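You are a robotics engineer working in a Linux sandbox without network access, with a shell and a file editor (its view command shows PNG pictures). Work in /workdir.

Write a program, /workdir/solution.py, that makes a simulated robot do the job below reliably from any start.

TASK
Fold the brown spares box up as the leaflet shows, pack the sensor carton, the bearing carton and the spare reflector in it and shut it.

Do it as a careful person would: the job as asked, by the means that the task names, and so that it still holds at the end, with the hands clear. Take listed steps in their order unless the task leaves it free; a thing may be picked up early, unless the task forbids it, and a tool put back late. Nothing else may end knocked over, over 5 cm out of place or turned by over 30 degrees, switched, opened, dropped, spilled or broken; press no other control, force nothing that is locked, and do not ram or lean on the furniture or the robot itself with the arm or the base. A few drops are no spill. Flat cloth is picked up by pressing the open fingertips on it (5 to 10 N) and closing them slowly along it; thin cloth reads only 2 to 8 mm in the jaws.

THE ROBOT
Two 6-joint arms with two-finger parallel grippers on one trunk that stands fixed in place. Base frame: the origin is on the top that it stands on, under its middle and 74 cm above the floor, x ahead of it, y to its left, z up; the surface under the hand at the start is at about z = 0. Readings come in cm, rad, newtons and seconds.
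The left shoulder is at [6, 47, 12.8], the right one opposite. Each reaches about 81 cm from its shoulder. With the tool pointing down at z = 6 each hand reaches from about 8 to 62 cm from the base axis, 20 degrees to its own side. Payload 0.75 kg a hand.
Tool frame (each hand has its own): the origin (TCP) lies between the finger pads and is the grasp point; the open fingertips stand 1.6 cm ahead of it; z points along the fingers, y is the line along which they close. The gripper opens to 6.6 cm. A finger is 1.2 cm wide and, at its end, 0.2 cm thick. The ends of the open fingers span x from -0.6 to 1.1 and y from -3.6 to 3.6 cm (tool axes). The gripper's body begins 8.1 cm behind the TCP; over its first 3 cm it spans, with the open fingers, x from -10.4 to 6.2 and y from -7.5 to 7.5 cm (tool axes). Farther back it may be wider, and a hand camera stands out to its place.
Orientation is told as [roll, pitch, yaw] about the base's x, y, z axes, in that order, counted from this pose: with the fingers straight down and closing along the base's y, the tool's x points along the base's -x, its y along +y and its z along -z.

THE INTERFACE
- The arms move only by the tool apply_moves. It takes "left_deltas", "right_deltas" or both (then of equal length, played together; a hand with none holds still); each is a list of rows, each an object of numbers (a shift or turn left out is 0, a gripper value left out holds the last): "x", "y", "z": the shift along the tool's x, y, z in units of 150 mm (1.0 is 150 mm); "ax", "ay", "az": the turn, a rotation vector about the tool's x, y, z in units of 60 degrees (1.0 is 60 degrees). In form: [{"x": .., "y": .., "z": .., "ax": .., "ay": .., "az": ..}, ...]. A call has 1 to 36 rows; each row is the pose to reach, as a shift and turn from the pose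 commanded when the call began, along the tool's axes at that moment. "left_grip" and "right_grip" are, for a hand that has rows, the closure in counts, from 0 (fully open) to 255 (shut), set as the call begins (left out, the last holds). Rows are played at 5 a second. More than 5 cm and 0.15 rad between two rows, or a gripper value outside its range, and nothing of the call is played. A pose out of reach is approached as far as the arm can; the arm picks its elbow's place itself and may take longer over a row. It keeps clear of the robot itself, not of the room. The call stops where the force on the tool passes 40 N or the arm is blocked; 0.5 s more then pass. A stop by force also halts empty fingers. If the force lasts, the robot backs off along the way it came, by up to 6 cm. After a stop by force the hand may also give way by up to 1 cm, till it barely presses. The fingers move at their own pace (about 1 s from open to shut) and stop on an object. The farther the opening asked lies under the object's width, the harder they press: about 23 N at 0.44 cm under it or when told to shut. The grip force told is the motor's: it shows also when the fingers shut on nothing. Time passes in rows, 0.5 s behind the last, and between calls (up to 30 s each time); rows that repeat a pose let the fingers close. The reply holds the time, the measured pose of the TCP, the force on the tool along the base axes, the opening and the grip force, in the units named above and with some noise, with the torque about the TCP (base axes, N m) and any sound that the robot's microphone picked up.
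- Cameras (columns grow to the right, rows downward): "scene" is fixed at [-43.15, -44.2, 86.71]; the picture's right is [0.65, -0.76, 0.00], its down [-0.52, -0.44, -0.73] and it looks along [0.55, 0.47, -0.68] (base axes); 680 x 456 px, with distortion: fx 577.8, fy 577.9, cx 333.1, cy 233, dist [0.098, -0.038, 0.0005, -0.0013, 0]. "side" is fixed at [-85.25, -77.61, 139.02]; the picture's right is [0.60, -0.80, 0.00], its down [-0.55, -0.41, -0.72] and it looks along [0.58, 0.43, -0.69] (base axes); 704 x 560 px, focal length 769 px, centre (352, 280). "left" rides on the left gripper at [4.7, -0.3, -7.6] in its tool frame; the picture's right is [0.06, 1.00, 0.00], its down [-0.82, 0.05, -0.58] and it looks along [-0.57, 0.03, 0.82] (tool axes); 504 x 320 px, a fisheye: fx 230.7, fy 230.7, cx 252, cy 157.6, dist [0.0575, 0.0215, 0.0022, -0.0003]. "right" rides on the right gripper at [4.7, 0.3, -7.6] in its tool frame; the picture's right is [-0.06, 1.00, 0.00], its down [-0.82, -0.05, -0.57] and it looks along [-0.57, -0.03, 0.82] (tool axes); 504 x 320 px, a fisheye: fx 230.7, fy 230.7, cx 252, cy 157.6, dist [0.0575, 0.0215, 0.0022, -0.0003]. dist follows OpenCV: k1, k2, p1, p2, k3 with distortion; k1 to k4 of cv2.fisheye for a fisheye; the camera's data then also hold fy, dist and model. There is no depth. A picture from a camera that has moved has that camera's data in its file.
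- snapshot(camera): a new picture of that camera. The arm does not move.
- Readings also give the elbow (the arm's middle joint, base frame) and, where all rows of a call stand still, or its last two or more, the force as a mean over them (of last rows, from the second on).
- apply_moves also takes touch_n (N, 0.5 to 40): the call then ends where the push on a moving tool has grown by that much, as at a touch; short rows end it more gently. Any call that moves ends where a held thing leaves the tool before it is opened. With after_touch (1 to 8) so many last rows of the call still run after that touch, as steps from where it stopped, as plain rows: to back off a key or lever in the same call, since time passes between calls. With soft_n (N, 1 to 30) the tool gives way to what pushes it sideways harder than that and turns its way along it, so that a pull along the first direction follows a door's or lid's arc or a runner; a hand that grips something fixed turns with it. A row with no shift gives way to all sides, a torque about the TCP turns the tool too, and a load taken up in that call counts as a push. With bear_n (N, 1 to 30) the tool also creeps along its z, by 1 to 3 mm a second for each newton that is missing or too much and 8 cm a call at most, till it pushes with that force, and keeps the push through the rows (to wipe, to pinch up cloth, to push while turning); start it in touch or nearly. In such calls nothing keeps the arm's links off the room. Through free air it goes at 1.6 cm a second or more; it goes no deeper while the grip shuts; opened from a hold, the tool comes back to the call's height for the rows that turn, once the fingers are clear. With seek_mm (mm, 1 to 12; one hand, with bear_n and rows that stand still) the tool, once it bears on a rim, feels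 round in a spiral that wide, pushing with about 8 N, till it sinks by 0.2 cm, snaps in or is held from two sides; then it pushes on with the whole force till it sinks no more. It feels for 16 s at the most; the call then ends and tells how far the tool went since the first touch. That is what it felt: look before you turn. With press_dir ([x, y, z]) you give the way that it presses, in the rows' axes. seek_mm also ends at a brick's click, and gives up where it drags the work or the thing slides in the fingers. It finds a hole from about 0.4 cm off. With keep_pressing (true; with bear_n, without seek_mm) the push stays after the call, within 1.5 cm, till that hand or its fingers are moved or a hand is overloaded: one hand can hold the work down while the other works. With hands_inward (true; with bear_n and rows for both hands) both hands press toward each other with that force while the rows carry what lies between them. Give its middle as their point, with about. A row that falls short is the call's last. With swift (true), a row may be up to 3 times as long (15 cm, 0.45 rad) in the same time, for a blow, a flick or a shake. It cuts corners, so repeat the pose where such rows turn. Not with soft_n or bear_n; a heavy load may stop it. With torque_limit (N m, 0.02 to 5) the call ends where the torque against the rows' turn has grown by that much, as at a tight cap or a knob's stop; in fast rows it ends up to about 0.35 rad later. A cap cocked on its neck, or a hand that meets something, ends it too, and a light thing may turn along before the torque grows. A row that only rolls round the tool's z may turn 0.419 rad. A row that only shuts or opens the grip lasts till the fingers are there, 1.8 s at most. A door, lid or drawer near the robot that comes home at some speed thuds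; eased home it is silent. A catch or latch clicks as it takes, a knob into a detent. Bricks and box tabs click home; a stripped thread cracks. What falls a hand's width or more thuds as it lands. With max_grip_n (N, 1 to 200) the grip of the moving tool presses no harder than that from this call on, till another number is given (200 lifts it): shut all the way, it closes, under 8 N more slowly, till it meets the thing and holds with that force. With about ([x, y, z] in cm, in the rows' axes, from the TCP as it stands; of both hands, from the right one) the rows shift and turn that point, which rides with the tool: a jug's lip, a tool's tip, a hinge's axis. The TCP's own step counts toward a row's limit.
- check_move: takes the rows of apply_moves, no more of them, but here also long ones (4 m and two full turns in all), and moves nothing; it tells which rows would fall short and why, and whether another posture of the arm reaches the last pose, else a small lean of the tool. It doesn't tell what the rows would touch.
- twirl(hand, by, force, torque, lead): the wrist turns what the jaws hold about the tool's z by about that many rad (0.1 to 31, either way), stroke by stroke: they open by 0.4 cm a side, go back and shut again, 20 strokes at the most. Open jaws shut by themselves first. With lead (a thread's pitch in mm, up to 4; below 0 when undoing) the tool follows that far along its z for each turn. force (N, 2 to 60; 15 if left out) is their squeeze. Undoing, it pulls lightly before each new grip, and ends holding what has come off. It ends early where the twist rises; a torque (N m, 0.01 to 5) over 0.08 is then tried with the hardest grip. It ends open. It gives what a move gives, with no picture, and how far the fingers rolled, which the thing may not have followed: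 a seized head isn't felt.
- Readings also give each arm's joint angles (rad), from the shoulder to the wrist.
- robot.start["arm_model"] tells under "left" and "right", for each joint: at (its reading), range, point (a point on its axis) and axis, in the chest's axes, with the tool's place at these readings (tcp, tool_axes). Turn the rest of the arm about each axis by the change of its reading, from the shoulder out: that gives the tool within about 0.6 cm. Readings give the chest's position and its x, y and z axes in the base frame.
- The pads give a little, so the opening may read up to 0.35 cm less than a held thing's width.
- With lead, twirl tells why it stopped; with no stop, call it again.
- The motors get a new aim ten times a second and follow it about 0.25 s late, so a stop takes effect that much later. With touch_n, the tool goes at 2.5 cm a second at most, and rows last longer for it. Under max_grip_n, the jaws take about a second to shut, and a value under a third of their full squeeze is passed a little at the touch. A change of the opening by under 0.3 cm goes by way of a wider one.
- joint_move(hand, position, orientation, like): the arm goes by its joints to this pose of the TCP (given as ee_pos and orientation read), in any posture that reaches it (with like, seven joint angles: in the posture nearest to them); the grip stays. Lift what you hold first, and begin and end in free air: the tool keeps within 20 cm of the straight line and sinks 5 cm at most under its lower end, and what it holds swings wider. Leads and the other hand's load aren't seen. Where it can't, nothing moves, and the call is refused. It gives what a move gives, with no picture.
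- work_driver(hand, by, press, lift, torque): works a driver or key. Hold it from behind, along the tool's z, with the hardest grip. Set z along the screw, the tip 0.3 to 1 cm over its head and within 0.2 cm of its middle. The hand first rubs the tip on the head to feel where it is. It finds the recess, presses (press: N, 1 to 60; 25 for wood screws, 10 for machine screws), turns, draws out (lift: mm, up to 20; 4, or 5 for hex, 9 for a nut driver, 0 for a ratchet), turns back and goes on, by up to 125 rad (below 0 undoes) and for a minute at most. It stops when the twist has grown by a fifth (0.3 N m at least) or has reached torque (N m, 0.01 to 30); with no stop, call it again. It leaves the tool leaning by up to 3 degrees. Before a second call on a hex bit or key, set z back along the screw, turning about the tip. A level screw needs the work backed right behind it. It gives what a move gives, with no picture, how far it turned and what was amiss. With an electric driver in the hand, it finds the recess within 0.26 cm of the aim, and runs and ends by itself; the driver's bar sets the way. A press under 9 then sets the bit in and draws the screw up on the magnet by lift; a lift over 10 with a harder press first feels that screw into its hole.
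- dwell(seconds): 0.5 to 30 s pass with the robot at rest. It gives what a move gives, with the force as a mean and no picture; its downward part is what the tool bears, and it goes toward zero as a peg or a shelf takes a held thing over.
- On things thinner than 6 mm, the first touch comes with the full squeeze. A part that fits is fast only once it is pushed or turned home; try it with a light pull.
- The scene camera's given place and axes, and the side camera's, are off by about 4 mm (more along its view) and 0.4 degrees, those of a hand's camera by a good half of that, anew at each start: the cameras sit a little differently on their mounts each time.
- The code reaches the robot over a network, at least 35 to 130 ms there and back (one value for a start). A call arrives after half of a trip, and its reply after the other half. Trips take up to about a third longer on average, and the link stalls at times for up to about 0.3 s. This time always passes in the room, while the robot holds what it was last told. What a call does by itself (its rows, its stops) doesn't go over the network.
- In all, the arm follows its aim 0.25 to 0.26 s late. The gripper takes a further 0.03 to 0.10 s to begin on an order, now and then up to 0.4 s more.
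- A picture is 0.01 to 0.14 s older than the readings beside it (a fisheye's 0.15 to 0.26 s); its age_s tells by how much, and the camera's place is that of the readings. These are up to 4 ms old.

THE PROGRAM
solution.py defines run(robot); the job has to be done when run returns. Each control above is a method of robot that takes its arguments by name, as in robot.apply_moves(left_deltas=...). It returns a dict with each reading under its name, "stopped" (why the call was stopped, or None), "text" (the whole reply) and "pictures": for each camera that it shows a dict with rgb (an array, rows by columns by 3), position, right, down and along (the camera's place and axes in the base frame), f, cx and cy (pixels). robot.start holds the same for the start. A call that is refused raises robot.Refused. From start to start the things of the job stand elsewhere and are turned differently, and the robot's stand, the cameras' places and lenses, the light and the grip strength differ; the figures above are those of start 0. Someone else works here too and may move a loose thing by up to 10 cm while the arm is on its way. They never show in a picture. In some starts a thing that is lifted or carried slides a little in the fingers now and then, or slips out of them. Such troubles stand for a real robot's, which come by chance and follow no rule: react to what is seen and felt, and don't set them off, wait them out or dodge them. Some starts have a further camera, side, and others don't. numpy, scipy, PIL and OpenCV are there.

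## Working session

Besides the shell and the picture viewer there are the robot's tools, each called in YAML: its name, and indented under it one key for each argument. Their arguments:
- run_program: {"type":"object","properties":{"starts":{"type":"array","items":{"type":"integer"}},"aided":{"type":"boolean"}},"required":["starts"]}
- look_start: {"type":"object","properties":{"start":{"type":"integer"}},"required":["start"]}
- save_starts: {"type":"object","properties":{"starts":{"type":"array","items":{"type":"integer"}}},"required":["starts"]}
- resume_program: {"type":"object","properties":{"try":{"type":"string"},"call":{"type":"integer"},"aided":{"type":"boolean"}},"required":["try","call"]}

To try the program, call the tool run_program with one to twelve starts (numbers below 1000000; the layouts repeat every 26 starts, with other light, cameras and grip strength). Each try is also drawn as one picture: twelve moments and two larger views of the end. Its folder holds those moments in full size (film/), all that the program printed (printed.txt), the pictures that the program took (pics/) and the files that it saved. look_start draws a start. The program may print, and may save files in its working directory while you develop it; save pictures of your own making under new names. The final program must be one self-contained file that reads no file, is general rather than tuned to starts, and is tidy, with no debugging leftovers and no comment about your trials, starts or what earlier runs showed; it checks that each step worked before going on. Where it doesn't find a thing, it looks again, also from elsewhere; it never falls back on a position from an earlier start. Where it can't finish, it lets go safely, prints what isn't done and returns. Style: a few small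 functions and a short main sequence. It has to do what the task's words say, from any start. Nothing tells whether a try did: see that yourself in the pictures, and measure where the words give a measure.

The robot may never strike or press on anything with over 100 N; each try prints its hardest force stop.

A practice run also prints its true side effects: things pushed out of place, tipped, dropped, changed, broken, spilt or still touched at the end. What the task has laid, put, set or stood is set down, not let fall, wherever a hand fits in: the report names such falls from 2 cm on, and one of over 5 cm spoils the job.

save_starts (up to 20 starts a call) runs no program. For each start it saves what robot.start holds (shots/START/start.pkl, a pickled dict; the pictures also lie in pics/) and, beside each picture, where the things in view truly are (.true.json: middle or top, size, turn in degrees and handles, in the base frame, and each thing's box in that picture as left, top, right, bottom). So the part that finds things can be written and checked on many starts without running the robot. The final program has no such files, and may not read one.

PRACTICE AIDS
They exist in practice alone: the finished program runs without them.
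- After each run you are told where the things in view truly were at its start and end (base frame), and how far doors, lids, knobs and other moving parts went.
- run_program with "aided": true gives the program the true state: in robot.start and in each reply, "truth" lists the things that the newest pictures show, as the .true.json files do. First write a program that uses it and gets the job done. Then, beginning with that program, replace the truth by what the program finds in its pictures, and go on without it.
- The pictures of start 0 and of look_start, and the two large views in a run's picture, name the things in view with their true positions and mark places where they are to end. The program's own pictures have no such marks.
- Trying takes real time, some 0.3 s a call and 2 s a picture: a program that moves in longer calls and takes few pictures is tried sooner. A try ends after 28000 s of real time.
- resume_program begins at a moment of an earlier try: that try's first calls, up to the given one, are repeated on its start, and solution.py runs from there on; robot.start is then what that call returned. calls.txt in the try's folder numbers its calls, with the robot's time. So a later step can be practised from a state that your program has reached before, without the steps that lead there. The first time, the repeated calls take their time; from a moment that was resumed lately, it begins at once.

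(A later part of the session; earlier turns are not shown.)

run_program:
  starts: [1,2,7,19,12,16]
  aided: true

```text
start 1: the program ran to its end; ended at 1011 s after 457 calls; force stops 1, the hardest at 52 N; side effects: none; picture: runs/066_start1/film.png
truly, at the start (base frame, cm): brown spares box middle [10.5, -16.2, 0.2], turned 169.0 degrees; sensor carton middle [5.9, 30.7, 1.5], turned 2.0 degrees; brown spares box inside top [10.4, -16.3, 0.3], turned 169.0 degrees; bearing carton middle [5.8, 22.7, 1.4], turned 2.0 degrees; spare reflector middle [5.7, 14.7, 1.3], turned -5.0 degrees; orange wiper middle [30.2, 40.7, 1.9], its own corners [[20.3, 38.6, 2.6], [21.5, 46.3, 0.1], [40.1, 50.6, 0.1], [27.3, 36.2, 1.0]], 28% lying open; blue t-shirt middle [52.2, 42.6, 4.6], its own corners (two of the hem, then the upper outer ends) [[42.3, 46.9, 0.2], [45.5, 45.0, 0.1], [42.5, 38.6, 3.1], [42.5, 40.1, 0.4]], the middle of its top edge [58.0, 40.4, 7.9], 13% lying open; brown spares box left lid wing middle [16.4, -38.6, 0.2], turned to 0.0 degrees (shut 90.0, open 0.0); brown spares box left back ear middle [19.4, -28.6, 0.2], turned to 0.0 degrees (shut 90.0, open 0.0); brown spares box left side middle [21.3, -18.2, 0.2], turned to 0.0 degrees (shut 90.0, open 0.0); brown spares box lid middle [6.6, -36.4, 0.2], turned to 0.0 degrees (shut 90.0, open 0.0); leaflet middle [43.3, -7.2, 13.3], turned -98.0 degrees; brown spares box back wall middle [8.5, -26.6, 0.2], turned to -0.0 degrees (shut 90.0, open 0.0); spares tray middle [5.8, 22.7, 0.7], turned -1.0 degrees
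truly, at the end (base frame, cm): brown spares box middle [19.1, -6.3, 0.2], turned -179.0 degrees; sensor carton middle [3.3, 32.1, 1.5], turned 2.0 degrees; brown spares box inside top [19.1, -6.5, 0.3], turned -179.0 degrees; bearing carton middle [5.8, 22.6, 1.4], turned 2.0 degrees; spare reflector middle [5.7, 14.6, 1.3], turned -5.0 degrees; brown spares box lid flap middle [19.7, -33.4, 8.6], turned to 75.8 degrees (shut 90.0, open 0.0); orange wiper middle [30.2, 40.7, 1.9], its own corners [[20.3, 38.6, 2.6], [21.5, 46.3, 0.1], [40.1, 50.6, 0.1], [27.3, 36.2, 1.0]], 28% lying open; brown spares box left lid wing middle [27.9, -25.8, 6.0], turned to 83.3 degrees (shut 90.0, open 0.0); brown spares box lid middle [19.5, -26.3, 4.2], turned to -1.1 degrees (shut 90.0, open 0.0); blue t-shirt middle [52.2, 42.6, 4.6], its own corners (two of the hem, then the upper outer ends) [[42.3, 46.9, 0.2], [45.5, 45.0, 0.1], [42.5, 38.6, 3.1], [42.5, 40.1, 0.4]], the middle of its top edge [58.0, 40.4, 7.9], 13% lying open; brown spares box right lid wing middle [11.2, -26.2, 6.0], turned to 85.0 degrees (shut 90.0, open 0.0); brown spares box left back ear middle [25.3, -14.1, 2.6], turned to 89.1 degrees (shut 90.0, open 0.0); brown spares box back wall middle [19.3, -16.8, 1.0], turned to 19.6 degrees (shut 90.0, open 0.0); brown spares box right back ear middle [13.3, -14.3, 2.6], turned to 89.6 degrees (shut 90.0, open 0.0); leaflet middle [45.4, -7.6, 13.3], turned -94.0 degrees; brown spares box left side middle [27.8, -6.2, 2.6], turned to 88.7 degrees (shut 90.0, open 0.0)
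truly, parts that move: brown spares box left lid wing turns from 90 (shut) to 0 (open) degrees: 0 at the start, 0 to 140.9 on the way, 83.3 at the end; brown spares box left back ear turns from 90 (shut) to 0 (open) degrees: 0 at the start, -0.8 to 150.3 on the way, 89.1 at the end; brown spares box left side turns from 90 (shut) to 0 (open) degrees: 0 at the start, 0 to 132.6 on the way, 88.7 at the end; brown spares box lid turns from 90 (shut) to 0 (open) degrees: 0 at the start, -1.5 to 9.5 on the way, -1.1 at the end; brown spares box back wall turns from 90 (shut) to 0 (open) degrees: -0 at the start, -1.7 to 90.6 on the way, 19.6 at the end; brown spares box right lid wing turns from 90 (shut) to 0 (open) degrees: 0 at the start, 0 to 143.7 on the way, 85 at the end; brown spares box left front ear turns from 90 (shut) to 0 (open) degrees: -0 at the start, -0.9 to 147.7 on the way, 89.6 at the end; brown spares box right back ear turns from 90 (shut) to 0 (open) degrees: 0 at the start, -0.3 to 151 on the way, 89.6 at the end

start 2: the program ran to its end; ended at 1266 s after 587 calls; force stops 0; side effects: none; picture: runs/066_start2/film.png
truly, at the start (base frame, cm): brown spares box middle [19.4, -12.6, 0.2], turned -166.0 degrees; sensor carton middle [8.8, 20.6, 1.5], turned 100.0 degrees; brown spares box inside top [19.5, -12.8, 0.3], turned -166.0 degrees; bearing carton middle [16.7, 21.6, 1.4], turned 100.0 degrees; spare reflector middle [24.7, 22.6, 1.3], turned 93.0 degrees; leaflet middle [47.3, -12.2, 13.3], turned -83.0 degrees; brown spares box left side middle [30.2, -9.9, 0.2], turned to 0.0 degrees (shut 90.0, open 0.0); brown spares box left back ear middle [32.7, -20.1, 0.2], turned to 0.0 degrees (shut 90.0,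 open 0.0); brown spares box left front ear middle [27.5, 0.5, 0.2], turned to -0.0 degrees (shut 90.0, open 0.0); brown spares box back wall middle [22.0, -22.9, 0.2], turned to -0.0 degrees (shut 90.0, open 0.0); brown spares box front wall middle [16.9, -2.4, 0.2], turned to -0.0 degrees (shut 90.0, open 0.0); spares tray middle [16.7, 21.6, 0.7], turned 97.0 degrees; brown spares box wall top middle [16.2, 0.3, 0.2], turned to -0.0 degrees (shut 90.0, open 0.0); brown spares box left lid wing middle [34.3, -30.5, 0.2], turned to 0.0 degrees (shut 90.0, open 0.0); orange wiper middle [35.2, 45.7, 1.9], its own corners [[25.3, 43.6, 2.6], [26.5, 51.3, 0.1], [45.1, 55.6, 0.1], [32.3, 41.3, 1.0]], 28% lying open; brown spares box inner wall middle [15.5, 2.9, 0.2], turned to 0.0 degrees (shut 90.0, open 0.0)
truly, at the end (base frame, cm): brown spares box middle [19.1, -6.4, 0.2], turned -180.0 degrees; sensor carton middle [16.4, -4.1, 1.4], turned -180.0 degrees; brown spares box inside top [19.1, -6.6, 0.3], turned -180.0 degrees; bearing carton middle [23.6, -6.6, 1.3], turned 90.0 degrees; spare reflector middle [16.8, -9.5, 1.2], turned 179.0 degrees; orange wiper middle [35.2, 45.7, 1.9], its own corners [[25.3, 43.6, 2.6], [26.5, 51.3, 0.1], [45.1, 55.6, 0.1], [32.3, 41.3, 1.0]], 28% lying open; blue t-shirt middle [57.1, 47.6, 4.6], its own corners (two of the hem, then the upper outer ends) [[47.3, 51.9, 0.2], [50.5, 50.1, 0.1], [47.4, 43.6, 3.1], [47.5, 45.1, 0.4]], the middle of its top edge [63.0, 45.5, 7.9], 13% lying open; brown spares box left back ear middle [25.1, -14.2, 2.6], turned to 89.5 degrees (shut 90.0, open 0.0); brown spares box back wall middle [19.1, -14.6, 2.6], turned to 89.1 degrees (shut 90.0, open 0.0); spares tray middle [16.7, 21.6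, 0.7], turned 97.0 degrees; brown spares box right back ear middle [13.2, -14.2, 2.6], turned to 89.6 degrees (shut 90.0, open 0.0); leaflet middle [47.3, -12.2, 13.3], turned -83.0 degrees; brown spares box lid middle [19.1, -7.0, 4.6], turned to 93.3 degrees (shut 90.0, open 0.0); brown spares box left lid wing middle [27.4, -6.7, 2.8], turned to 87.8 degrees (shut 90.0, open 0.0); brown spares box left side middle [27.8, -6.4, 2.6], turned to 89.5 degrees (shut 90.0, open 0.0); brown spares box right lid wing middle [10.9, -6.7, 2.8], turned to 87.8 degrees (shut 90.0, open 0.0)
truly, parts that move: brown spares box left side turns from 90 (shut) to 0 (open) degrees: 0 at the start, 0 to 132.5 on the way, 89.5 at the end; brown spares box left back ear turns from 90 (shut) to 0 (open) degrees: 0 at the start, 0 to 149.1 on the way, 89.5 at the end; brown spares box left front ear turns from 90 (shut) to 0 (open) degrees: -0 at the start, -1 to 148.2 on the way, 89.6 at the end; brown spares box back wall turns from 90 (shut) to 0 (open) degrees: -0 at the start, -1.7 to 90.6 on the way, 89.1 at the end; brown spares box front wall turns from 90 (shut) to 0 (open) degrees: -0 at the start, -2.2 to 90.5 on the way, 89.5 at the end; brown spares box wall top turns from 90 (shut) to 0 (open) degrees: -0 at the start, -0.4 to 97.4 on the way, 81.2 at the end; brown spares box left lid wing turns from 90 (shut) to 0 (open) degrees: 0 at the start, 0 to 139.4 on the way, 87.8 at the end; brown spares box inner wall turns from 90 (shut) to 0 (open) degrees: 0 at the start, 0 to 107.2 on the way, 97.9 at the end

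start 7: the program ran to its end; ended at 100 s after 56 calls; force stops 0; side effects: none; picture: runs/066_start7/film.png
truly, at the start (base frame, cm): brown spares box middle [7.3, -16.9, 0.2], turned 167.0 degrees; sensor carton middle [25.7, 15.9, 1.5], turned -80.0 degrees; brown spares box inside top [7.3, -17.1, 0.3], turned 167.0 degrees; bearing carton middle [17.8, 14.9, 1.4], turned -80.0 degrees; spare reflector middle [9.9, 14.0, 1.3], turned -87.0 degrees; leaflet middle [47.4, -14.0, 13.3], turned -100.0 degrees; brown spares box left side middle [18.1, -19.4, 0.2], turned to -0.0 degrees (shut 90.0, open 0.0); spares tray middle [17.8, 14.9, 0.7], turned -83.0 degrees; brown spares box left front ear middle [20.5, -8.9, 0.2], turned to -0.0 degrees (shut 90.0, open 0.0); brown spares box left back ear middle [15.7, -29.7, 0.2], turned to 0.0 degrees (shut 90.0, open 0.0); orange wiper middle [35.2, 35.7, 1.9], its own corners [[25.3, 33.6, 2.6], [26.5, 41.3, 0.1], [45.1, 45.6, 0.1], [32.3, 31.2, 1.0]], 28% lying open; brown spares box inner wall middle [10.9, -1.3, 0.2], turned to 0.0 degrees (shut 90.0, open 0.0); brown spares box left lid wing middle [12.4, -39.6, 0.2], turned to 0.0 degrees (shut 90.0, open 0.0); brown spares box wall top middle [10.3, -4.0, 0.2], turned to -0.0 degrees (shut 90.0, open 0.0); brown spares box front wall middle [9.7, -6.6, 0.2], turned to -0.0 degrees (shut 90.0, open 0.0); brown spares box back wall middle [4.9, -27.2, 0.2], turned to -0.0 degrees (shut 90.0, open 0.0)
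truly, at the end (base frame, cm): brown spares box middle [7.3, -16.9, 0.2], turned 167.0 degrees; sensor carton middle [25.7, 15.9, 1.5], turned -80.0 degrees; brown spares box inside top [7.3, -17.1, 0.3], turned 167.0 degrees; bearing carton middle [17.8, 14.9, 1.4], turned -80.0 degrees; spare reflector middle [9.9, 14.0, 1.3], turned -87.0 degrees; orange wiper middle [35.2, 35.7, 1.9], its own corners [[25.3, 33.6, 2.6], [26.5, 41.3, 0.1], [45.1, 45.6, 0.1], [32.3, 31.2, 1.0]], 28% lying open; brown spares box left lid wing middle [12.4, -39.6, 0.2], turned to 0.0 degrees (shut 90.0, open 0.0); brown spares box left back ear middle [15.7, -29.7, 0.2], turned to 0.0 degrees (shut 90.0, open 0.0); blue t-shirt middle [57.2, 37.6, 4.6], its own corners (two of the hem, then the upper outer ends) [[47.3, 41.9, 0.2], [50.5, 40.0, 0.1], [47.5, 33.6, 3.1], [47.5, 35.1, 0.4]], the middle of its top edge [63.0, 35.4, 7.9], 13% lying open; brown spares box left side middle [18.1, -19.4, 0.2], turned to -0.0 degrees (shut 90.0, open 0.0); brown spares box lid middle [2.7, -37.0, 0.2], turned to -0.0 degrees (shut 90.0, open 0.0); brown spares box back wall middle [4.9, -27.2, 0.2], turned to -0.0 degrees (shut 90.0, open 0.0); leaflet middle [47.4, -14.0, 13.3], turned -100.0 degrees; spares tray middle [17.8, 14.9, 0.7], turned -83.0 degrees; brown spares box left front ear middle [20.5, -8.9, 0.2], turned to -0.0 degrees (shut 90.0, open 0.0); brown spares box right lid wing middle [-7.2, -35.1, 0.2], turned to 0.0 degrees (shut 90.0, open 0.0)
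truly, parts that move: brown spares box left side turns from 90 (shut) to 0 (open) degrees: -0 at the start, -0 to -0 on the way, -0 at the end; brown spares box left front ear turns from 90 (shut) to 0 (open) degrees: -0 at the start, -0 to -0 on the way, -0 at the end; brown spares box left back ear turns from 90 (shut) to 0 (open) degrees: 0 at the start, 0 to 0 on the way, 0 at the end; brown spares box inner wall turns from 90 (shut) to 0 (open) degrees: 0 at the start, 0 to 0 on the way, 0 at the end; brown spares box left lid wing turns from 90 (shut) to 0 (open) degrees: 0 at the start, 0 to 0 on the way, 0 at the end; brown spares box wall top turns from 90 (shut) to 0 (open) degrees: -0 at the start, -0 to -0 on the way, -0 at the end; brown spares box front wall turns from 90 (shut) to 0 (open) degrees: -0 at the start, -0 to -0 on the way, -0 at the end; brown spares box back wall turns from 90 (shut) to 0 (open) degrees: -0 at the start, -0 to -0 on the way, -0 at the end

start 19: the program ran to its end; ended at 876 s after 382 calls; force stops 0; side effects: none; picture: runs/066_start19/film.png
truly, at the start (base frame, cm): brown spares box middle [17.9, -19.7, 0.2], turned 142.0 degrees; sensor carton middle [14.5, 24.5, 1.5], turned 8.0 degrees; brown spares box inside top [17.8, -19.8, 0.3], turned 142.0 degrees; bearing carton middle [15.2, 16.5, 1.4], turned 8.0 degrees; spare reflector middle [15.9, 8.5, 1.3], turned 1.0 degrees; leaflet middle [48.2, -20.0, 13.3], turned -88.0 degrees; brown spares box left front ear middle [33.3, -18.1, 0.2], turned to -0.0 degrees (shut 90.0, open 0.0); brown spares box wall top middle [26.1, -9.2, 0.2], turned to -0.0 degrees (shut 90.0, open 0.0); brown spares box front wall middle [24.5,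 -11.4, 0.2], turned to -0.0 degrees (shut 90.0, open 0.0); brown spares box inner wall middle [27.8, -7.1, 0.2], turned to 0.0 degrees (shut 90.0, open 0.0); brown spares box left side middle [26.7, -26.5, 0.2], turned to 0.0 degrees (shut 90.0, open 0.0); brown spares box right front ear middle [15.8, -4.4, 0.2], turned to -0.0 degrees (shut 90.0, open 0.0); spares tray middle [15.2, 16.5, 0.7], turned 5.0 degrees; brown spares box right side middle [9.2, -12.9, 0.2], turned to 0.0 degrees (shut 90.0, open 0.0); brown spares box left back ear middle [20.2, -34.8, 0.2], turned to 0.0 degrees (shut 90.0, open 0.0); brown spares box back wall middle [11.4, -28.0, 0.2], turned to -0.0 degrees (shut 90.0, open 0.0)
truly, at the end (base frame, cm): brown spares box middle [18.4, -13.8, 0.2], turned 178.0 degrees; sensor carton middle [14.5, 24.5, 1.5], turned 8.0 degrees; brown spares box inside top [18.4, -14.0, 0.3], turned 178.0 degrees; bearing carton middle [15.2, 16.5, 1.4], turned 8.0 degrees; spare reflector middle [15.9, 8.5, 1.3], turned 1.0 degrees; brown spares box inner wall middle [18.8, -1.9, 4.2], turned to 0.9 degrees (shut 90.0, open 0.0); brown spares box left front ear middle [25.2, -6.1, 3.3], turned to 87.2 degrees (shut 90.0, open 0.0); brown spares box wall top middle [18.8, -1.1, 1.6], turned to 94.2 degrees (shut 90.0, open 0.0); brown spares box front wall middle [18.7, -3.3, 0.7], turned to 13.7 degrees (shut 90.0, open 0.0); brown spares box right front ear middle [12.1, -5.6, 3.3], turned to 87.4 degrees (shut 90.0, open 0.0); brown spares box left side middle [27.8, -14.1, 2.5], turned to 72.3 degrees (shut 90.0, open 0.0); brown spares box left back ear middle [24.9, -22.0, 3.3], turned to 86.4 degrees (shut 90.0, open 0.0); brown spares box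 right side middle [9.0, -13.5, 2.5], turned to 72.7 degrees (shut 90.0, open 0.0); brown spares box right back ear middle [11.3, -21.5, 3.2], turned to 87.6 degrees (shut 90.0, open 0.0); brown spares box back wall middle [18.0, -24.4, 0.2], turned to -0.0 degrees (shut 90.0, open 0.0); brown spares box lid middle [17.7, -34.4, 0.2], turned to 0.0 degrees (shut 90.0, open 0.0)
truly, parts that move: brown spares box left front ear turns from 90 (shut) to 0 (open) degrees: -0 at the start, -1 to 147.2 on the way, 87.2 at the end; brown spares box wall top turns from 90 (shut) to 0 (open) degrees: -0 at the start, -0.4 to 158.1 on the way, 94.2 at the end; brown spares box front wall turns from 90 (shut) to 0 (open) degrees: -0 at the start, -1.6 to 64.4 on the way, 13.7 at the end; brown spares box inner wall turns from 90 (shut) to 0 (open) degrees: 0 at the start, -0.1 to 14.3 on the way, 0.9 at the end; brown spares box left side turns from 90 (shut) to 0 (open) degrees: 0 at the start, 0 to 129.6 on the way, 72.3 at the end; brown spares box right front ear turns from 90 (shut) to 0 (open) degrees: -0 at the start, -1.2 to 147.4 on the way, 87.4 at the end; brown spares box right side turns from 90 (shut) to 0 (open) degrees: 0 at the start, 0 to 130.1 on the way, 72.7 at the end; brown spares box left back ear turns from 90 (shut) to 0 (open) degrees: 0 at the start, -0.7 to 150.6 on the way, 86.4 at the end

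start 12: the program ran to its end; ended at 1117 s after 503 calls; force stops 0; side effects: none; picture: runs/066_start12/film.png
truly, at the start (base frame, cm): brown spares box middle [12.9, -14.2, 0.2], turned -179.0 degrees; sensor carton middle [21.7, 22.4, 1.5], turned -78.0 degrees; brown spares box inside top [12.9, -14.3, 0.3], turned -179.0 degrees; bearing carton middle [13.8, 21.1, 1.4], turned -78.0 degrees; spare reflector middle [5.9, 19.8, 1.3], turned -85.0 degrees; brown spares box left front ear middle [23.9, -3.3, 0.2], turned to -0.0 degrees (shut 90.0, open 0.0); leaflet middle [44.0, -13.6, 13.3], turned -81.0 degrees; brown spares box left side middle [24.0, -14.1, 0.2], turned to 0.0 degrees (shut 90.0, open 0.0); brown spares box wall top middle [12.8, -0.9, 0.2], turned to -0.0 degrees (shut 90.0, open 0.0); brown spares box inner wall middle [12.8, 1.8, 0.2], turned to 0.0 degrees (shut 90.0, open 0.0); brown spares box front wall middle [12.8, -3.6, 0.2], turned to -0.0 degrees (shut 90.0, open 0.0); orange wiper middle [30.2, 40.7, 1.9], its own corners [[20.3, 38.6, 2.6], [21.5, 46.3, 0.1], [40.1, 50.6, 0.1], [27.3, 36.2, 1.0]], 28% lying open; blue t-shirt middle [52.2, 42.6, 4.6], its own corners (two of the hem, then the upper outer ends) [[42.3, 46.9, 0.2], [45.5, 45.0, 0.1], [42.5, 38.6, 3.1], [42.5, 40.1, 0.4]], the middle of its top edge [58.0, 40.4, 7.9], 13% lying open; brown spares box left back ear middle [24.1, -24.6, 0.2], turned to 0.0 degrees (shut 90.0, open 0.0); spares tray middle [13.8, 21.1, 0.7], turned -81.0 degrees; brown spares box back wall middle [13.0, -24.8, 0.2], turned to -0.0 degrees (shut 90.0, open 0.0)
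truly, at the end (base frame, cm): brown spares box middle [19.4, -6.0, 0.2], turned -180.0 degrees; sensor carton middle [16.8, -3.3, 1.4], turned 0.0 degrees; brown spares box inside top [19.4, -6.1, 0.3], turned -180.0 degrees; bearing carton middle [23.7, -6.4, 1.3], turned -88.0 degrees; spare reflector middle [16.9, -8.9, 1.2], turned 2.0 degrees; orange wiper middle [30.2, 40.7, 1.9], its own corners [[20.3, 38.6, 2.6], [21.5, 46.3, 0.1], [40.1, 50.6, 0.1], [27.3, 36.2, 1.0]], 28% lying open; blue t-shirt middle [52.2, 42.6, 4.6], its own corners (two of the hem, then the upper outer ends) [[42.3, 46.9, 0.2], [45.5, 45.0, 0.1], [42.5, 38.6, 3.1], [42.5, 40.1, 0.4]], the middle of its top edge [58.0, 40.4, 7.9], 13% lying open; brown spares box left back ear middle [25.4, -13.7, 2.6], turned to 89.6 degrees (shut 90.0, open 0.0); brown spares box back wall middle [19.4, -14.1, 2.6], turned to 90.0 degrees (shut 90.0, open 0.0); leaflet middle [45.4, -13.5, 13.3], turned -85.0 degrees; brown spares box right back ear middle [13.5, -13.8, 2.6], turned to 89.6 degrees (shut 90.0, open 0.0); spares tray middle [13.8, 21.1, 0.7], turned -81.0 degrees; brown spares box lid middle [19.4, -6.5, 4.6], turned to 92.5 degrees (shut 90.0, open 0.0); brown spares box left lid wing middle [27.6, -6.2, 2.8], turned to 87.8 degrees (shut 90.0, open 0.0); brown spares box left side middle [28.0, -5.9, 2.6], turned to 89.4 degrees (shut 90.0, open 0.0); brown spares box right lid wing middle [11.1, -6.3, 2.8], turned to 87.8 degrees (shut 90.0, open 0.0)
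truly, parts that move: brown spares box left front ear turns from 90 (shut) to 0 (open) degrees: -0 at the start, -1.5 to 148.2 on the way, 89.6 at the end; brown spares box left side turns from 90 (shut) to 0 (open) degrees: 0 at the start, 0 to 132.3 on the way, 89.4 at the end; brown spares box wall top turns from 90 (shut) to 0 (open) degrees: -0 at the start, -0.4 to 97.8 on the way, 80 at the end; brown spares box inner wall turns from 90 (shut) to 0 (open) degrees: 0 at the start, 0 to 107 on the way, 99 at the end; brown spares box front wall turns from 90 (shut) to 0 (open) degrees: -0 at the start, -1.9 to 90.6 on the way, 89.5 at the end; brown spares box left back ear turns from 90 (shut) to 0 (open) degrees: 0 at the start, 0 to 150.1 on the way, 89.6 at the end; brown spares box back wall turns from 90 (shut) to 0 (open) degrees: -0 at the start, -1.7 to 90.7 on the way, 90 at the end; brown spares box left lid wing turns from 90 (shut) to 0 (open) degrees: 0 at the start, -0.4 to 140.5 on the way, 87.8 at the end

start 16: the program ran to its end; ended at 1250 s after 587 calls; force stops 2, the hardest at 40 N; side effects: none; picture: runs/066_start16/film.png
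truly, at the start (base frame, cm): brown spares box middle [15.7, 1.9, 0.2], turned 179.0 degrees; sensor carton middle [25.9, 30.8, 1.5], turned 78.0 degrees; brown spares box inside top [15.7, 1.7, 0.3], turned 179.0 degrees; bearing carton middle [33.6, 28.8, 1.4], turned 78.0 degrees; spare reflector middle [41.4, 26.8, 1.3], turned 71.0 degrees; brown spares box left side middle [26.8, 1.7, 0.2], turned to 0.0 degrees (shut 90.0, open 0.0); brown spares box left back ear middle [26.5, -8.8, 0.2], turned to 0.0 degrees (shut 90.0, open 0.0); leaflet middle [48.7, -7.1, 13.3], turned -79.0 degrees; brown spares box left front ear middle [27.0, 12.4, 0.2], turned to -0.0 degrees (shut 90.0, open 0.0); orange wiper middle [35.2, 50.7, 1.9], its own corners [[25.3, 48.6, 2.6], [26.5, 56.3, 0.1], [45.1, 60.6, 0.1], [32.3, 46.3, 1.0]], 28% lying open; spares tray middle [33.6, 28.8, 0.7], turned 75.0 degrees; brown spares box back wall middle [15.5, -8.7, 0.2], turned to -0.0 degrees (shut 90.0, open 0.0); brown spares box front wall middle [15.9, 12.5, 0.2], turned to -0.0 degrees (shut 90.0, open 0.0); brown spares box wall top middle [16.0, 15.2, 0.2], turned to -0.0 degrees (shut 90.0, open 0.0); brown spares box left lid wing middle [25.3, -19.2, 0.2], turned to 0.0 degrees (shut 90.0, open 0.0); brown spares box inner wall middle [16.0, 17.9, 0.2], turned to 0.0 degrees (shut 90.0, open 0.0)
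truly, at the end (base frame, cm): brown spares box middle [20.4, -1.5, 0.2], turned -174.0 degrees; sensor carton middle [16.9, 0.6, 1.4], turned 6.0 degrees; brown spares box inside top [20.4, -1.6, 0.3], turned -174.0 degrees; bearing carton middle [24.8, -1.9, 1.3], turned 95.0 degrees; spare reflector middle [17.2, -5.4, 1.2], turned 6.0 degrees; orange wiper middle [35.2, 50.7, 1.9], its own corners [[25.3, 48.6, 2.6], [26.5, 56.3, 0.1], [45.1, 60.6, 0.1], [32.3, 46.3, 1.0]], 28% lying open; spares tray middle [33.6, 28.8, 0.7], turned 75.0 degrees; blue t-shirt middle [57.1, 52.6, 4.6], its own corners (two of the hem, then the upper outer ends) [[47.3, 56.9, 0.2], [50.5, 55.1, 0.1], [47.4, 48.6, 3.1], [47.5, 50.1, 0.4]], the middle of its top edge [63.0, 50.5, 7.9], 13% lying open; brown spares box lid middle [21.3, -10.5, 11.3], turned to 53.4 degrees (shut 90.0, open 0.0); brown spares box lid flap middle [20.9, -6.6, 19.5], turned to 48.6 degrees (shut 90.0, open 0.0); brown spares box left lid wing middle [29.5, -7.8, 11.1], turned to 80.9 degrees (shut 90.0, open 0.0); brown spares box right lid wing middle [12.8, -9.4, 11.1], turned to 85.8 degrees (shut 90.0, open 0.0); brown spares box back wall middle [21.3, -11.1, 2.1], turned to 52.3 degrees (shut 90.0, open 0.0); brown spares box left back ear middle [27.1, -8.8, 2.6], turned to 87.5 degrees (shut 90.0, open 0.0); brown spares box right back ear middle [15.2, -9.9, 2.6], turned to 88.0 degrees (shut 90.0, open 0.0); leaflet middle [48.7, -7.1, 13.3], turned -79.0 degrees
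truly, parts that move: brown spares box left side turns from 90 (shut) to 0 (open) degrees: 0 at the start, 0 to 133.1 on the way, 88.8 at the end; brown spares box left back ear turns from 90 (shut) to 0 (open) degrees: 0 at the start, -0.4 to 147.9 on the way, 87.5 at the end; brown spares box left front ear turns from 90 (shut) to 0 (open) degrees: -0 at the start, -1.4 to 148 on the way, 89.6 at the end; brown spares box back wall turns from 90 (shut) to 0 (open) degrees: -0 at the start, -1.6 to 90.8 on the way, 52.3 at the end; brown spares box front wall turns from 90 (shut) to 0 (open) degrees: -0 at the start, -1.2 to 90.6 on the way, 89.4 at the end; brown spares box wall top turns from 90 (shut) to 0 (open) degrees: -0 at the start, -0.3 to 98 on the way, 82.8 at the end; brown spares box left lid wing turns from 90 (shut) to 0 (open) degrees: 0 at the start, -0.1 to 139.1 on the way, 80.9 at the end; brown spares box inner wall turns from 90 (shut) to 0 (open) degrees: 0 at the start, 0 to 106.9 on the way, 96.2 at the end
```

```bash
cd /workdir; W=150 ./L '066_start7' '^(#|!!|C|V)' | head -22; for s in 1 2 12 16 19; do echo "== $s"; grep -E '^#' runs/066_start$s/log.txt | awk '{printf "%s:%s ",$2,$3}'; echo; grep -E '^!!|LOST' runs/066_start$s/log.txt | cut -c1-150; done
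```

```text
== 066_start7
# 0 0 clear_hands [] 22:40:01
# 1 2 calibrate [{'right': [(array([ 22:40:07
C scene 106 0.93 [1.06 0.23 0.55] [0. 0. 0. 0. 0. 0.] [0. 0. 0. 0. 0. 0.]
C right 73 0.63 [0.52 0.24 0.26] [ 12.  -7.  -9.   2.  -1. -45.] [ 0. -0. -0.  0. -0. -1.]
C right 85 0.97 [0.38 0.11 0.23] [  2.   2.  -0.   7. -17. -59.] [-1.  0.  0. -3. -0. -0.]
C left 97 0.98 [ 0.31 -0.12  0.22] [  5. -16.  12. -32.   9.   6.] [ 0. -0.  0. -1.  0.  0.]
C left 85 0.99 [ 0.32 -0.03  0.18] [ 18. -16.  10. -40.  15.  19.] [ 2. -0. -0.  3.  0.  0.]
C scene 105 0.93 [0.91 0.19 0.51] [0. 0. 0. 0. 0. 0.] [0. 0. 0. 0. 0. 0.]
C right 74 0.65 [0.52 0.2  0.27] [ 13.  -7.  -9.   5.  -0. -43.] [ 0. -0. -0.  0. -0. -1.]
C right 84 0.97 [0.37 0.15 0.22] [  3.   1.  -1.  12. -13. -58.] [-1.  1.  1. -3.  1. -1.]
C left 96 0.98 [ 0.3  -0.05  0.2 ] [  6. -17.  12. -32.  10.   7.] [ 0. -0.  0. -1.  0.  0.]
C left 87 0.98 [0.31 0.02 0.17] [ 18. -17.  11. -40.  17.  19.] [ 2. -0.  0.  3.  0.  0.]
C scene 106 0.93 [0.84 0.15 0.49] [0. 0. 0. 0. 0. 0.] [0. 0. 0. 0. 0. 0.]
C right 74 0.64 [0.5  0.17 0.26] [ 13.  -7.  -9.   5.   0. -44.] [ 0. -0. -0.  0.  0. -1.]
C right 84 0.97 [0.38 0.15 0.22] [  2.   2.  -2.  12. -16. -59.] [-1.  0.  0. -2. -0. -0.]
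C left 95 0.97 [ 0.33 -0.04  0.19] [  6. -18.  13. -32.  10.   6.] [ 0. -0.  0. -1.  0.  0.]
C left 87 0.99 [0.33 0.02 0.16] [ 19. -17.  12. -40.  16.  19.] [ 2. -0. -0.  3.  0.  1.]
## CUT
== 1
0:0 1:2 2:20 3:37 4:64 5:102 6:172 7:181 8:195 9:206 10:218 11:233 12:260 13:269 14:313 15:321 16:341 17:362 18:381 19:400 CUT: 
!! 148 stroke:684 stopped in row 6 (right hand): the held thing left the tool; the commanded pose is now the measured one
!! 149 stroke:684 stopped in row 2 (right hand): the held thing left the tool; the commanded pose is now the measured one
!! 296 roll_front:836 stopped in row 3 (left hand): the held thing left the tool; the commanded pose is now the measured one
!! 298 roll_front:836 stopped in row 2 (left hand): the held thing left the tool; the commanded pose is now the measured one
!! 320 latch_front:856 heard: click, click
!! 412 pack:1038 stopped in row 4 (left hand): the force on the tool passed its limit at 52 N (the readings are from after the stop); the commanded
!! FAILED 412 stopped in row 4 (left hand): the force on the tool passed i ['once:1239', 'pack:1038', 'go:179', 'move:506']
!! 430 pack:1037 left hand out of reach, approached as far as the arm can: row 3 (row 3: the arm would meet the robot's body; short by 0.7 cm and 0
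!! FAILED 430 a move fell short ['once:1239', 'pack:1037', 'go:179', 'move:506']
!! 448 pack:1037 left hand out of reach, approached as far as the arm can: row 3 (row 3: the arm would meet the robot's body; short by 0.6 cm and 0
!! FAILED 448 a move fell short ['once:1239', 'pack:1037', 'go:179', 'move:506']
== 2
0:0 1:3 2:21 3:38 4:65 5:175 6:222 7:222 8:236 9:247 10:259 11:274 12:301 13:310 14:346 15:354 16:374 17:395 18:414 19:433 20:462 21:490 22:552 23:585 24:587 
!! 353 latch_front:856 heard: click, click
!! 509 pack:1042 stopped in row 16 (left hand): the held thing left the tool; the commanded pose is now the measured one
!! FAILED 514 the spare slipped out ['_run:1240', 'persist:1123', 'once:1239', 'pack:1045']
== 12
0:0 1:3 2:21 3:38 4:65 5:124 6:171 7:171 8:185 9:196 10:208 11:223 12:250 13:259 14:297 15:305 16:325 17:346 18:365 19:384 20:414 21:440 22:468 23:501 24:503 
!! 304 latch_front:856 heard: click, click
== 16
0:0 1:3 2:21 3:51 4:78 5:137 6:208 7:208 8:222 9:233 10:245 11:260 12:287 13:296 14:336 15:344 16:364 17:385 18:404 19:423 20:452 21:487 22:515 CUT: 
!! 324 roll_front:836 stopped in row 2 (left hand): the held thing left the tool; the commanded pose is now the measured one
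!! 343 latch_front:856 heard: click, click
!! 526 shut_lid:1078 stopped in row 17 (right hand): the force on the tool passed its limit at 40 N (the readings are from after the stop); the comman
!! FAILED 526 stopped in row 17 (right hand): the force on the tool passed ['once:1239', 'shut_lid:1078', 'go:179', 'move:506']
!! 577 shut_lid:1078 stopped in row 13 (right hand): the force on the tool passed its limit at 40 N (the readings are from after the stop); the comman
!! FAILED 577 stopped in row 13 (right hand): the force on the tool passed ['once:1239', 'shut_lid:1078', 'go:179', 'move:506']
== 19
0:0 1:2 2:20 3:54 4:81 5:140 6:196 7:196 8:210 9:221 10:233 11:248 12:275 13:284 CUT: 
```

```bash
cd /workdir; W=175 ./C 066_start19 280 322
```

```text
  280 view:540 r 8.6,0.0,14.8 e-0.3,0.0,-0.2 F1,0,-1 w3.48/0
  281 view:540 r -0.2,-3.2,14.8 e-0.2,-0.2,-0.2 F2,2,1 w6.58/0
  282 view:541 r -0.2,-3.2,14.8 e-0.2,-0.2,-0.2 F2,3,1 w6.58/0
V 284 ok 235 0.96 [ 17.8 -12.7  -0.1] [-0.3 -0.1 -0.1]
# 13 284 roll_front [] 22:53:30
  285 roll_front:813 r 0.1,-11.7,12.0 e0.1,0.3,-0.0 F0,2,0 w6.58/0
  286 view:540 l 0.1,20.4,15.8 e0.1,0.4,-0.2 F-2,3,-0 w6.60/0
  287 view:541 l 0.1,20.3,15.8 e0.1,0.3,-0.2 F-1,2,-2 w6.60/0
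V 289 ok 265 0.98 [ 17.8 -12.5  -0.2] [-0.3  0.1 -0.2] FW=22/22
  290 roll_front:815 l 0.2,24.1,14.2 e0.2,0.1,0.2 F0,-2,0 w0.00/23
  291 hold_side:799 r 8.8,-2.1,1.7 e-0.2,0.4,-0.1 F0,1,1 w4.98/0
  292 hold_side:800 r 8.5,-2.0,1.8 e-0.1,0.5,-0.0 F1,1,2 w0.31/33 FW=17 S+=92
  293 hold_side:801 r 8.3,-2.2,1.6 e-0.3,0.3,-0.2 F2,3,10 w0.30/33
  294 roll_front:822 l 0.1,17.6,2.8 e0.1,0.1,0.2 F-1,7,2 w0.00/23
  295 roll_front:823 l 0.0,8.6,9.0 e0.0,-0.3,0.3 F-0,3,1 w0.00/23 box 17.8,-12.9,1.0
  296 roll_front:826 l 0.0,10.5,7.9 e0.0,-0.2,0.3 F2,-3,0 w5.24/0
  297 roll_front:827 l -0.3,6.7,4.4 e-0.3,0.1,-0.7 F-1,2,1 w5.24/0
  298 roll_front:827 l -0.2,6.7,3.2 e-0.2,0.2,-1.1 F-1,2,1 w5.24/0
  299 leave_side:806 r 8.1,-2.7,1.1 e-0.5,-0.2,-0.7 F1,1,-1 w4.00/0 box 17.5,-13.0,1.0 S+=76
  300 leave_side:807 r 7.0,-5.7,8.7 e-0.4,0.3,-0.2 F-0,1,-1 w4.00/0
  301 hold_side:799 r -9.1,-2.3,1.9 e-0.2,0.2,0.1 F0,-2,0 w5.00/0
  302 hold_side:800 r -8.6,-2.0,2.1 e0.0,0.5,0.3 F-0,-2,6 w0.39/33 box 18.2,-13.2,-2.0 FW=9 S-=91
  303 hold_side:801 r -8.7,-2.0,1.9 e-0.0,0.5,0.1 F-0,-1,16 w0.39/33 WT=3 IW=2
  304 roll_front:830 r -8.7,-2.0,1.9 e-0.0,0.5,0.1 F-0,-3,22 w0.40/33
  305 leave_side:806 r -8.8,-2.4,1.4 e-0.1,0.1,-0.4 F-1,-0,-2 w4.00/0 WT=1 FW=16 S-=76
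  306 leave_side:807 r -7.6,-5.6,8.8 e-0.2,0.4,-0.1 F-2,-1,-2 w4.00/0
  307 roll_front:832 r -0.1,-14.9,15.1 e-0.1,0.1,0.1 F-0,0,-2 w4.00/0
  308 roll_front:833 l -0.1,7.1,4.3 e-0.1,0.4,-1.1 F-1,4,-0 w5.24/0
  309 roll_front:836 l 0.1,7.3,3.1 e0.1,0.7,-1.1 F0,-0,0 w4.94/0
  310 roll_front:836 l 0.0,7.2,2.0 e0.0,0.6,-1.2 F0,1,1 w3.94/0
  311 roll_front:836 l -0.1,7.6,0.8 e-0.1,0.6,-1.5 F1,-4,-0 w3.25/0
  312 roll_front:836 l -0.2,7.9,0.7 e-0.2,0.5,-1.1 F0,-5,-1 w2.24/0
  313 roll_front:837 l -0.1,8.1,0.5 e-0.1,0.3,-0.3 F1,-3,-0 w0.00/23
  314 roll_front:839 l -0.1,8.1,0.6 e-0.1,0.4,-0.3 F1,-2,-1 w0.00/24
  315 roll_front:842 l -0.1,8.1,0.7 e-0.1,0.4,-0.2 F1,-2,0 w0.00/23
  316 roll_front:844 l -0.0,7.8,9.1 e-0.0,-0.1,0.1 F-0,0,-1 w3.00/0 box 18.3,-12.7,-2.0
  317 roll_front:813 r -0.2,-11.7,12.0 e-0.2,0.3,-0.0 F0,2,1 w4.00/0
  318 view:540 l 0.0,7.8,16.0 e0.0,-0.1,0.0 F-1,5,-2 w3.00/0
  319 view:540 l 0.0,20.0,16.1 e0.0,-0.0,0.1 F1,-3,0 w6.60/0
  320 view:541 l 0.0,20.0,16.1 e0.0,-0.0,0.1 F1,-3,1 w6.60/0
V 322 ok 242 0.79 [ 18.1 -12.6  -2. ] [-0.2  0.1 -0. ] FW=-1/16 WT=49/1
```

```bash
cd /workdir && ./C 066_start1 408 413;  ./C 066_start16 352 364;  ./C 066_start16 516 527
```

```text
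  408 view:540 l -14.6,37.3,10.1 e0.2,-0.2,0.1 F0,-1,0 w6.59/0 BW=20
  409 view:541 l -14.6,37.3,10.0 e0.2,-0.1,0.0 F1,-1,2 w6.59/0
S 410 left sen [ 5.4 30.4  2. ] err [-0.5 -0.3] 0
  411 pack:1037 l -13.7,37.4,4.1 e-0.1,-0.1,0.1 F-1,-1,1 w6.21/0 sen(3.2,32.1,1.5,2.0,0)
  412 pack:1038 l -13.6,37.4,2.6 e-0.1,-0.1,1.5 F1,-0,3 w6.21/0
!! 412 pack:1038 stopped in row 4 (left hand): the force on the tool passed its limit at 52 N (the readings are from after the stop); the commanded
!! FAILED 412 stopped in row 4 (left hand): the force on the tool passed i ['once:1239', 'pack:1038', 'go:179', 'move:506']
  413 let_go:1114 l -13.6,37.0,3.8 e0.0,-0.4,0.5 F1,-0,-2 w6.21/0
  352 fold_back:868 r -0.2,7.9,2.1 e-0.2,0.1,-0.1 F-0,-1,2 w3.98/0
  353 fold_back:869 r -0.2,7.9,2.0 e-0.2,0.1,-0.2 F1,0,4 w0.83/26 box 18.5,-12.9,0.0
  354 fold_back:872 r -0.1,18.7,8.4 e-0.0,-0.0,-0.1 F0,-4,0 w0.86/26 box 18.5,-0.6,0.0 t=21 BW=12
  355 fold_back:874 r -0.5,-11.7,16.0 e-0.5,0.1,0.2 F-3,-2,7 w0.94/26 box 18.4,-1.9,0.0 t=90 BE+=90 BW=90
  356 fold_back:875 r -0.5,-11.8,16.0 e-0.5,0.0,0.2 F-2,-2,10 w0.94/26 BE-=90
  357 fold_back:876 r 0.0,6.3,7.4 e0.0,0.1,-0.1 F-1,-3,-1 w0.86/26 box 18.2,-0.2,1.0 t=19 BE+=87 BW=38 BE-=88
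  358 fold_back:879 r -0.0,7.9,2.2 e-0.0,0.1,-0.0 F-0,-4,1 w0.83/26 box 19.8,-6.8,0.0 t=0 IW=100
  359 fold_back:880 r 0.0,7.9,20.1 e0.0,0.1,-0.1 F-1,-5,-2 w4.03/0
  360 view:540 r -0.0,7.9,21.9 e-0.0,0.1,-0.1 F-1,-5,-2 w4.03/0
  361 view:540 r 0.0,-9.9,21.9 e0.0,0.1,-0.1 F2,2,2 w6.60/0
  362 view:541 r 0.0,-9.9,21.9 e0.0,0.1,-0.1 F2,3,0 w6.60/0
V 364 ok 366 0.99 [19.4 -6.7  0. ] [-0.4 -0.   0. ] BW=37/37
# 16 364 fold_wing [('wing', 1)] 22:57:54
  516 hold_down:641 l -5.3,-2.9,14.1 e0.1,0.0,0.0 F-1,7,-2 w6.60/0
  517 hold_down:641 l 0.3,7.8,6.2 e0.3,0.0,0.1 F-0,-1,1 w0.00/18
  518 hold_down:642 l 0.1,7.9,5.0 e0.1,0.1,-0.0 F0,1,12 w0.00/18
  519 view:540 r 0.1,-10.0,22.0 e0.1,-0.0,0.0 F-0,-2,-2 w6.58/0
  520 view:541 r 0.1,-10.0,22.1 e0.1,-0.0,0.1 F-1,-2,-1 w6.58/0
V 522 ok 299 1.0 [19.2 -6.4 -0.1] [-0.4 -0.  -0.1] BW=18/20
  523 shut_lid:1075 r 0.0,-29.5,4.4 e0.0,-0.1,0.2 F0,2,0 w0.00/18
  524 shut_lid:1076 r -0.1,-9.1,14.6 e-0.1,-0.2,-0.2 F0,-0,2 w0.00/18 LID=8 FL=81
  525 shut_lid:1076 r -0.1,-9.1,12.8 e-0.1,-0.2,-0.1 F-0,-1,1 w0.00/18 BW=85
  526 shut_lid:1078 r 0.4,-2.5,10.7 e0.4,-0.8,0.9 F0,-2,1 w0.03/0 box 19.9,-5.8,1.0 BW=91 LID=42 BE-=98 sen(16.6,-3.4,1.4,1.0,0) bea(24.2,-6.4,1.3,91.0,0) spa(16.3,-9.0,1
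!! 526 shut_lid:1078 stopped in row 17 (right hand): the force on the tool passed its limit at 40 N (the readings are from after the stop); the command
!! FAILED 526 stopped in row 17 (right hand): the force on the tool passed ['once:1239', 'shut_lid:1078', 'go:179', 'move:506']
  527 let_go:1114 l 0.4,8.3,6.9 e0.4,0.2,1.3 F0,1,-2 w0.00/18 BE-=97
```

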